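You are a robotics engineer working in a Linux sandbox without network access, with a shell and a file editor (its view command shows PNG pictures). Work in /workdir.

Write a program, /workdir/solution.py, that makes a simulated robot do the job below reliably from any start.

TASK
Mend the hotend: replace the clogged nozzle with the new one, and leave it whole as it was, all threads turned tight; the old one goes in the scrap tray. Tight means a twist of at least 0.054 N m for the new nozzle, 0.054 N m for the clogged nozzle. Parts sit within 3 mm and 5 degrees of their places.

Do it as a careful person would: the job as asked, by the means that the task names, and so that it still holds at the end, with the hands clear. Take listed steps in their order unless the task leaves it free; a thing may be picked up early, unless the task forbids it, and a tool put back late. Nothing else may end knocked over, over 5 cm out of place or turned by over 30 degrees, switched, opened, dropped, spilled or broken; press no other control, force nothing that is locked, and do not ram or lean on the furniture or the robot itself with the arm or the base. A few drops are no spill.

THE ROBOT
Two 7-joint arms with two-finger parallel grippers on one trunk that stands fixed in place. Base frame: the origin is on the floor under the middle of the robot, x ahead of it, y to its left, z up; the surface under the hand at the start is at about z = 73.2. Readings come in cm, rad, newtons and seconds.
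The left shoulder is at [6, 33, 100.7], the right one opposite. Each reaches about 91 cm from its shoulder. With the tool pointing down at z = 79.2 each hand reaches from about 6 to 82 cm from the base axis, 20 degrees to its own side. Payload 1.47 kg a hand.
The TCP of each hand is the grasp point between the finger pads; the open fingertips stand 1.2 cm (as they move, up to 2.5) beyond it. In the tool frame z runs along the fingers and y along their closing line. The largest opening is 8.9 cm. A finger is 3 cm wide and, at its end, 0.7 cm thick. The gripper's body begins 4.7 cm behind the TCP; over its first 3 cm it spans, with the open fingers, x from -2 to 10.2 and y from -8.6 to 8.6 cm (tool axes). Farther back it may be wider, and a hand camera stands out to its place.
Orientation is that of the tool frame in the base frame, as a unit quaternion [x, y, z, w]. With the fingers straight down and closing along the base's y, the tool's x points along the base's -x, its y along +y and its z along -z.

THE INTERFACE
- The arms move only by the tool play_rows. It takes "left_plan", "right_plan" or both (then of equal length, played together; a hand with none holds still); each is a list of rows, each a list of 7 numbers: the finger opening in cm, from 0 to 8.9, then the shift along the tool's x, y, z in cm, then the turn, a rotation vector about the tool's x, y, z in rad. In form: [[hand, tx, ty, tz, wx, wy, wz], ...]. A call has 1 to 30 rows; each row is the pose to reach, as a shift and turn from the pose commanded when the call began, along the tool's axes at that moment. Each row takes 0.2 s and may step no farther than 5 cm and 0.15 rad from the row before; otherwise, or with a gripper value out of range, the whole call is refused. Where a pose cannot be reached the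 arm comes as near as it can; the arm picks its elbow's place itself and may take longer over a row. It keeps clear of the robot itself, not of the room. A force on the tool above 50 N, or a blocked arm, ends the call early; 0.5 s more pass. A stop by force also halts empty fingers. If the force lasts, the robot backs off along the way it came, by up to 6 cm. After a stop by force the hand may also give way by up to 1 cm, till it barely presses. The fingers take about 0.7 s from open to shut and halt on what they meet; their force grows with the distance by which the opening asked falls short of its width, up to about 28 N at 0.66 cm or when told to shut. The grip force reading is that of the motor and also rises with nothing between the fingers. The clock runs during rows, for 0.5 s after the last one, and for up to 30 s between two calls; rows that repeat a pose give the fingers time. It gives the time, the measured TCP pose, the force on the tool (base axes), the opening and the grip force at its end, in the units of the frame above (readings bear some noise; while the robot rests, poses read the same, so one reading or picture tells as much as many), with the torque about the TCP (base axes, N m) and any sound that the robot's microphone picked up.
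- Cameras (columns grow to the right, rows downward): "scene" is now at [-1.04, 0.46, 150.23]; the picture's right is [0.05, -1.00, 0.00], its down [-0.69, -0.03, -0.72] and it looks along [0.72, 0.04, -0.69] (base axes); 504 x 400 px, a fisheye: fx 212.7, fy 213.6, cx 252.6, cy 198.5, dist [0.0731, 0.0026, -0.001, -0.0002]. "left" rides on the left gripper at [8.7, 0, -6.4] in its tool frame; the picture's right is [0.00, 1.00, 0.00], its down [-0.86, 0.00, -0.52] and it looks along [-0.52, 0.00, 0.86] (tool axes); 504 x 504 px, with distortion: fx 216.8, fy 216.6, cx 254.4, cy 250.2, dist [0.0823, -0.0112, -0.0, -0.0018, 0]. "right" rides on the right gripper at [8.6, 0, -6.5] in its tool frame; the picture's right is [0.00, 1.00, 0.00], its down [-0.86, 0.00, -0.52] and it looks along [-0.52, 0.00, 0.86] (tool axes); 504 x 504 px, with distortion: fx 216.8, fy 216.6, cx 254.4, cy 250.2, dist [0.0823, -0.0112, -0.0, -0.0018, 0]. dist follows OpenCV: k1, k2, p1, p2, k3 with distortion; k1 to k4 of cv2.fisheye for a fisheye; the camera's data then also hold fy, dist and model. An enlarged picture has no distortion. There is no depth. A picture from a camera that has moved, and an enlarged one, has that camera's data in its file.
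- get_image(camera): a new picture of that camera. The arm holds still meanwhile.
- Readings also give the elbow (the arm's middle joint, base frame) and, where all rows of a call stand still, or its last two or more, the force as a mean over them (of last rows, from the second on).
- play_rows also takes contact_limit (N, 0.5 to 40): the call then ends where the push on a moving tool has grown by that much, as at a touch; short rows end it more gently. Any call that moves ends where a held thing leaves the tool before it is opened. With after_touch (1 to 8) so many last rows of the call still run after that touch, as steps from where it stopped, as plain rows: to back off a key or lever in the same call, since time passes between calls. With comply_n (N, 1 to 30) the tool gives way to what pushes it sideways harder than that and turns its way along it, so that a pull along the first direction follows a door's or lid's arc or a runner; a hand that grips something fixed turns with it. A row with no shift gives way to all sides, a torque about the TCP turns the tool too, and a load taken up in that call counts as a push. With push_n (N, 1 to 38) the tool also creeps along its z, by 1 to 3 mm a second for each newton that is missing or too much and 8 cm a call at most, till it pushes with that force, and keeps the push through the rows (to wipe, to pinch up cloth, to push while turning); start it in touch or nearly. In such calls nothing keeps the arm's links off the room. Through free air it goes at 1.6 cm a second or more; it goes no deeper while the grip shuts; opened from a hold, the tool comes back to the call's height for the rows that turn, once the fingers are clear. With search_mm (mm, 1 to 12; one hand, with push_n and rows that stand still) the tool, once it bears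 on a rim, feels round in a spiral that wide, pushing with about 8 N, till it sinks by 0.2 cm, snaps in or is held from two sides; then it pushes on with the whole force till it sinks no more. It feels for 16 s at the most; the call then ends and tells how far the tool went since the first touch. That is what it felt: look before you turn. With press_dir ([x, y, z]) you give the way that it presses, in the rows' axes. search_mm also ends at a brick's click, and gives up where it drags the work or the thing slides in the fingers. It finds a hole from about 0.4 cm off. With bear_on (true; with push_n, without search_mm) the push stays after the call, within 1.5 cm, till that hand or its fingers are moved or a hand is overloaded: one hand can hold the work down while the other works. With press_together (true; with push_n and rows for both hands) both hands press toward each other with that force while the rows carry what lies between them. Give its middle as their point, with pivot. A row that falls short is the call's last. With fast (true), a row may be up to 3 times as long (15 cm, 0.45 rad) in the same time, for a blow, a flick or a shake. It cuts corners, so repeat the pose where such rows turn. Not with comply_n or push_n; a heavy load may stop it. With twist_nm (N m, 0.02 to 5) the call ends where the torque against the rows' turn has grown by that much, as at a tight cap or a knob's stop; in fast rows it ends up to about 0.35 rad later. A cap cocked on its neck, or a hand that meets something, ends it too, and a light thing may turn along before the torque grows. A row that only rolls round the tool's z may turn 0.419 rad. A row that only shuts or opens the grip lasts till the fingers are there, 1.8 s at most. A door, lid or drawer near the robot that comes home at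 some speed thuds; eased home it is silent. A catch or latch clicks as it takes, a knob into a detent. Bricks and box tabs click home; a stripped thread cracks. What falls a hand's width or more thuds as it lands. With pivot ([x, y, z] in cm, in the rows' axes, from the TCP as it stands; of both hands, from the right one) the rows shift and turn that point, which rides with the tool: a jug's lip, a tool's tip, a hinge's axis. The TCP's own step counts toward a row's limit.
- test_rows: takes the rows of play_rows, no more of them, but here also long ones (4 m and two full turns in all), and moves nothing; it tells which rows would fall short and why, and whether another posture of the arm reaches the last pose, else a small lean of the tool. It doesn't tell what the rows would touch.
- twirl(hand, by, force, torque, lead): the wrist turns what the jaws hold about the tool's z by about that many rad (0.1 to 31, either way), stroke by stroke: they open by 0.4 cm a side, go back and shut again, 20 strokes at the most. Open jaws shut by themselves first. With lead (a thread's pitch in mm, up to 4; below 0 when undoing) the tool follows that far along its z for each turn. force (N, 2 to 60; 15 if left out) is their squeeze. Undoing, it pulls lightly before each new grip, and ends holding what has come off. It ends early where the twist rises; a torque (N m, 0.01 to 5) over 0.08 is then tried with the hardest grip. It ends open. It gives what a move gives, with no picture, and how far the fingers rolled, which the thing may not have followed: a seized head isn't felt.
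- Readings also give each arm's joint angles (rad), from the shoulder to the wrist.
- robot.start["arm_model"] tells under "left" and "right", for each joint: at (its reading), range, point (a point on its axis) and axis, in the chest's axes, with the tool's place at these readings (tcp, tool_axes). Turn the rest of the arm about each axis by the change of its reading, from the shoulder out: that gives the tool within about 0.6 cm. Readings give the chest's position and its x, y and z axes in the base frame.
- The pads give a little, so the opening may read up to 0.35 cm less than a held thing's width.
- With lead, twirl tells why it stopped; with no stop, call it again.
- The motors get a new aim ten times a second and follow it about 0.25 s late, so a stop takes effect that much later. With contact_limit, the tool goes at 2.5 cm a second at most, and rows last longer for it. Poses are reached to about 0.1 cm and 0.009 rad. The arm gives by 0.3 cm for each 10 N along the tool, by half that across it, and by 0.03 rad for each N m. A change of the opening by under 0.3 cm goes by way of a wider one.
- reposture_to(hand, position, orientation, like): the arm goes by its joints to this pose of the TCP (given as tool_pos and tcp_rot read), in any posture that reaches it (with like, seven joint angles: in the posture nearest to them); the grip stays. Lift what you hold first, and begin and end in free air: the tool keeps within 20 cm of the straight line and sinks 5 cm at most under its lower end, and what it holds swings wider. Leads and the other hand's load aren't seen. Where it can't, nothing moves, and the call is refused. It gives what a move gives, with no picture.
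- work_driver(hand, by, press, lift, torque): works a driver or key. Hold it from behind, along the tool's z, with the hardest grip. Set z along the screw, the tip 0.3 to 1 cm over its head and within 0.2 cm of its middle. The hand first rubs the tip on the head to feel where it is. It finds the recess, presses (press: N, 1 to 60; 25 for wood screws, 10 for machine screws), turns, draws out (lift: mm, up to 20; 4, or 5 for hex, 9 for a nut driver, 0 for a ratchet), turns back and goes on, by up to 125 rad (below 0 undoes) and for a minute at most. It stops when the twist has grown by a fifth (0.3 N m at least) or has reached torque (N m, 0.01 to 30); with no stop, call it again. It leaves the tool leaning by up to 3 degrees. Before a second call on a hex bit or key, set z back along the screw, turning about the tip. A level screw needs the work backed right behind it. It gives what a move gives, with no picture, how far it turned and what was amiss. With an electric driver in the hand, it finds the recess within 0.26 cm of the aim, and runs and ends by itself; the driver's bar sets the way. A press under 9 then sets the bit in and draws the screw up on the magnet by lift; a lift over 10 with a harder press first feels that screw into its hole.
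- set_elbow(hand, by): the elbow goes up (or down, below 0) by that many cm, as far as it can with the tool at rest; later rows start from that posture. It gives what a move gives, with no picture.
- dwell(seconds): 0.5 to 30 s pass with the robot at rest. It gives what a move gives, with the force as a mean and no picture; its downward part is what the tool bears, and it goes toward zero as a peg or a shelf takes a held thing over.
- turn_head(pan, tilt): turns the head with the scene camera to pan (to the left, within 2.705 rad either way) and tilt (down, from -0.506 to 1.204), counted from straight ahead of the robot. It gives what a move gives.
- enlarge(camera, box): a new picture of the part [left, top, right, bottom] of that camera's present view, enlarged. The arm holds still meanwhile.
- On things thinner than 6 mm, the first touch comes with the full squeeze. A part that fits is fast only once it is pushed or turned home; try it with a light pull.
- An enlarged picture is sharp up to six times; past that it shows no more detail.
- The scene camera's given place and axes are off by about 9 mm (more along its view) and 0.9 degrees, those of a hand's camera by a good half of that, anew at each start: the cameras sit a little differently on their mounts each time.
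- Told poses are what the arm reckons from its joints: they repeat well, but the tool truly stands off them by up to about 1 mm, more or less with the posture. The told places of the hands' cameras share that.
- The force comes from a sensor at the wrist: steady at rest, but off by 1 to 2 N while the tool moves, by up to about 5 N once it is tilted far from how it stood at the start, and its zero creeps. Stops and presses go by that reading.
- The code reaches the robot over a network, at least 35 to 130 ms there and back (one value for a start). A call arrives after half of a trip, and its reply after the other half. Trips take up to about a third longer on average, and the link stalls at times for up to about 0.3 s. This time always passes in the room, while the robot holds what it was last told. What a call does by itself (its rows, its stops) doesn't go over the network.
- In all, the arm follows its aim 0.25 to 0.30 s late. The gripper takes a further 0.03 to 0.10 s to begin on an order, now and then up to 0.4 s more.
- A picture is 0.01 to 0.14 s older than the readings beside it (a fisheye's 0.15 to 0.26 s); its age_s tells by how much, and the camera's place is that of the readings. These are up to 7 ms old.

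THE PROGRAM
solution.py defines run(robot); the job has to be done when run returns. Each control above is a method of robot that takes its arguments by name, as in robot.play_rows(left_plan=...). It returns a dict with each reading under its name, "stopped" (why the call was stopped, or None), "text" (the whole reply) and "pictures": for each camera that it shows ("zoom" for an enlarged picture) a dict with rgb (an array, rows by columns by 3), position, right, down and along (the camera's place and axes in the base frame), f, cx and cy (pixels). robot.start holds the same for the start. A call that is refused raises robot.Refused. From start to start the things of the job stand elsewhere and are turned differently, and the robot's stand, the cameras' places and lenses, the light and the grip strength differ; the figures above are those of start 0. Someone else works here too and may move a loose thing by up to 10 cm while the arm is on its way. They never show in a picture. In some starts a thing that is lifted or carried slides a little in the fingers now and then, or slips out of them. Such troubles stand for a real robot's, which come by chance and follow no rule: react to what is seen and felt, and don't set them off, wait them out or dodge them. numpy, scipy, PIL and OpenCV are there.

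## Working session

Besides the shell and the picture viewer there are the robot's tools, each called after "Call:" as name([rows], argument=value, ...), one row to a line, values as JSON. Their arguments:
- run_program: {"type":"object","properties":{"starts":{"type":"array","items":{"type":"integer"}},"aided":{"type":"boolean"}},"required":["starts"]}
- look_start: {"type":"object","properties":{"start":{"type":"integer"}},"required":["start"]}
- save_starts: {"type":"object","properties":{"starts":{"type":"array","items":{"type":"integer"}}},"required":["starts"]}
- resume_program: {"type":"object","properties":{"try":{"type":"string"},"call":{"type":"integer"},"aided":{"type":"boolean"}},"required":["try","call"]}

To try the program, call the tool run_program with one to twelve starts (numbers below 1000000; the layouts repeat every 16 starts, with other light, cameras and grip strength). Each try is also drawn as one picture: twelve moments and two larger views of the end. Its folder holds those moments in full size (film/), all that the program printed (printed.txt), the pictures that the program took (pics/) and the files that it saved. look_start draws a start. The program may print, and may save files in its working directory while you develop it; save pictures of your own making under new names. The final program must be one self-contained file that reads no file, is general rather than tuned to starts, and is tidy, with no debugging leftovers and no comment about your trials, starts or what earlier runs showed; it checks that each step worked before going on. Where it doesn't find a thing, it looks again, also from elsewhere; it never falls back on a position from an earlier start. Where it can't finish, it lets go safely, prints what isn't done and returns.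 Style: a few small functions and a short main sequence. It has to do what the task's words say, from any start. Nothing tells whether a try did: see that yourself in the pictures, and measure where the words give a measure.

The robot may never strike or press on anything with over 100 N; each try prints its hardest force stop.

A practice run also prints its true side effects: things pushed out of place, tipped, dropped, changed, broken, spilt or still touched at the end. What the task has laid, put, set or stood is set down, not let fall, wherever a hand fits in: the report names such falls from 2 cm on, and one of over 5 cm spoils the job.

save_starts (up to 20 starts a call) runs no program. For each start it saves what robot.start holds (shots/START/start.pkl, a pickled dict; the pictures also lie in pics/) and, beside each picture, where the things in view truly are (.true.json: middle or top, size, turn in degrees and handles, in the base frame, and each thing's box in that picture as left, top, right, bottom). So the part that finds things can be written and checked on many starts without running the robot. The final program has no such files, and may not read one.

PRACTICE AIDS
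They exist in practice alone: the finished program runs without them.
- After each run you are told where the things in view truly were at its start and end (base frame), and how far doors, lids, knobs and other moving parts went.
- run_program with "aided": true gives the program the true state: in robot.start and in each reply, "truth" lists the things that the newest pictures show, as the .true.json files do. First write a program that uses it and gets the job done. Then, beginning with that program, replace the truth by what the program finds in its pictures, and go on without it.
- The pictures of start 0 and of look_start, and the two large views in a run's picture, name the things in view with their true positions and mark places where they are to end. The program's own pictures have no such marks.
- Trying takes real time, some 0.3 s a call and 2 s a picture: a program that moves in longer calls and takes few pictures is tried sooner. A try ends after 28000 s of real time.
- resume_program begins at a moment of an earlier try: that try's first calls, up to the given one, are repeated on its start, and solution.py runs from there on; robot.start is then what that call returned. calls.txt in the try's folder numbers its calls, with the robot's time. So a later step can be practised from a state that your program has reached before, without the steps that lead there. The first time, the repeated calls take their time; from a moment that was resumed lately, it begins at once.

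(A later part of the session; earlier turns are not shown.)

View /tmp/a.png

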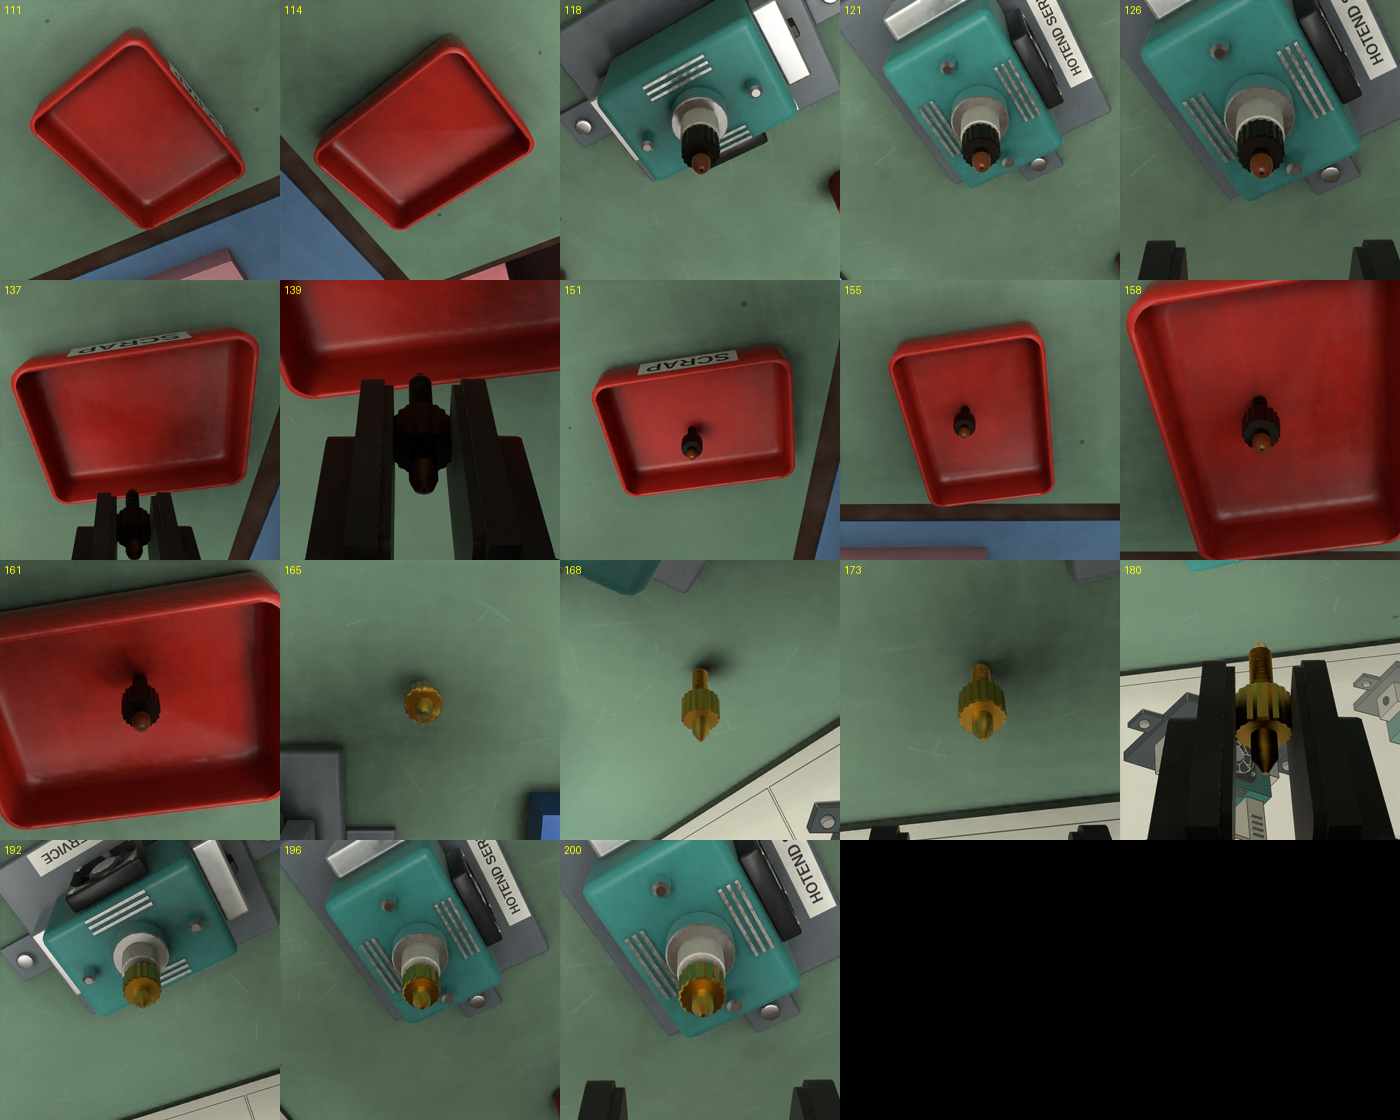

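```bash
cd /workdir && python3 -m py_compile solution.py && echo compiles; grep -nE "open\(|imread|imwrite|pickle|truth|\.save\(|json|DEBUG|debug|trial|TODO" solution.py; echo ---; grep -n "print(" solution.py; echo ---; cmp solution.py runs/056_start291/solution.py && echo "same as last run"; tail -60 solution.py; for d in runs/055_* runs/056_*; do echo "$d: $(tr '\n' '|' < $d/printed.txt)"; done
```

```text
compiles
---
1209:            print(f"Setback: {trouble}.")
1228:        print("The hotend is mended.")
1230:        print(f"Stopped: {trouble}. Not done: {'; '.join(step[0] for step in left)}.")
---
same as last run


def screw_in(bench):
    """Set the new nozzle on its thread and turn it tight. Tells whether it is then right down."""
    if not bring(bench, NEW, on_seat):
        return False
    upright = [option for option in grasps(NEW, shifted(bench.seats[NEW], Z * THREAD)) if option[0] < 0.01]
    reach_for(bench, NEW, bench.choose(upright, (NEW.width, NEW.open), NEW, squeeze=0.25), NEW.open)
    tighten(bench)
    back_off(bench)
    if bench.locate(NEW)[2, 3] - bench.seats[NEW][2, 3] < 0.75 * THREAD:
        return True
    put(bench, take(bench, NEW, on_seat))
    return False


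def withdraw(bench):
    """Set down whatever is still held right below, and take the hand well clear of the hotend."""
    if bench.load:
        bench.move(shifted(bench.arm.tool, Z * (bench.table - bench.arm.tool[2, 3])), step=0.5, contact_limit=3)
        let_go(bench)
    bench.go(bench.choose(viewpoints(apply(bench.seats[DUCT], Z * 8), 24, bench.arm.mount)))


def insist(bench, step, *arguments):
    """Repeat a step till it tells that its end is reached."""
    patience, reason = 12, "the result is not as it should be"
    while patience > 0:
        patience -= 1
        try:
            if bench.load:
                back_off(bench)
            if step(bench, *arguments):
                return
        except (Trouble, bench.arm.robot.Refused) as trouble:
            print(f"Setback: {trouble}.")
            patience, reason = patience - 3 * isinstance(trouble, Lost), trouble
            with contextlib.suppress(Trouble, bench.arm.robot.Refused):
                back_off(bench)
    raise Trouble(reason)


STEPS = [("take off the fan duct", bring, DUCT, on_table), ("take off the heater cover", bring, COVER, on_table),
         ("put the clogged nozzle in the scrap tray", bring, OLD, in_tray), ("screw in the new nozzle", screw_in),
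         ("refit the heater cover", bring, COVER, on_seat), ("refit the fan duct", bring, DUCT, on_seat)]


def run(robot):
    bench, left = Bench(robot), list(STEPS)
    try:
        survey(bench)
        while left:
            insist(bench, *left[0][1:])
            left.pop(0)
        print("The hotend is mended.")
    except (Trouble, robot.Refused) as trouble:
        print(f"Stopped: {trouble}. Not done: {'; '.join(step[0] for step in left)}.")
    if bench.seats:
        with contextlib.suppress(Trouble, robot.Refused):
            withdraw(bench)
runs/055_start256: The hotend is mended.|
runs/055_start257: The hotend is mended.|
runs/055_start258: The hotend is mended.|
runs/055_start259: The hotend is mended.|
runs/055_start260: Setback: the heater cover slipped out of the fingers.|The hotend is mended.|
runs/055_start261: The hotend is mended.|
runs/055_start262: The hotend is mended.|
runs/055_start263: Setback: the fingers met something on the way to the fan duct.|The hotend is mended.|
runs/055_start268: The hotend is mended.|
runs/056_start264: The hotend is mended.|
runs/056_start265: The hotend is mended.|
runs/056_start266: The hotend is mended.|
runs/056_start267: The hotend is mended.|
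runs/056_start269: The hotend is mended.|
runs/056_start270: The hotend is mended.|
runs/056_start271: The hotend is mended.|
runs/056_start284: The hotend is mended.|
runs/056_start288: Setback: the fingers missed the heater cover.|The hotend is mended.|
runs/056_start291: The hotend is mended.|
runs/056_start298: The hotend is mended.|
```

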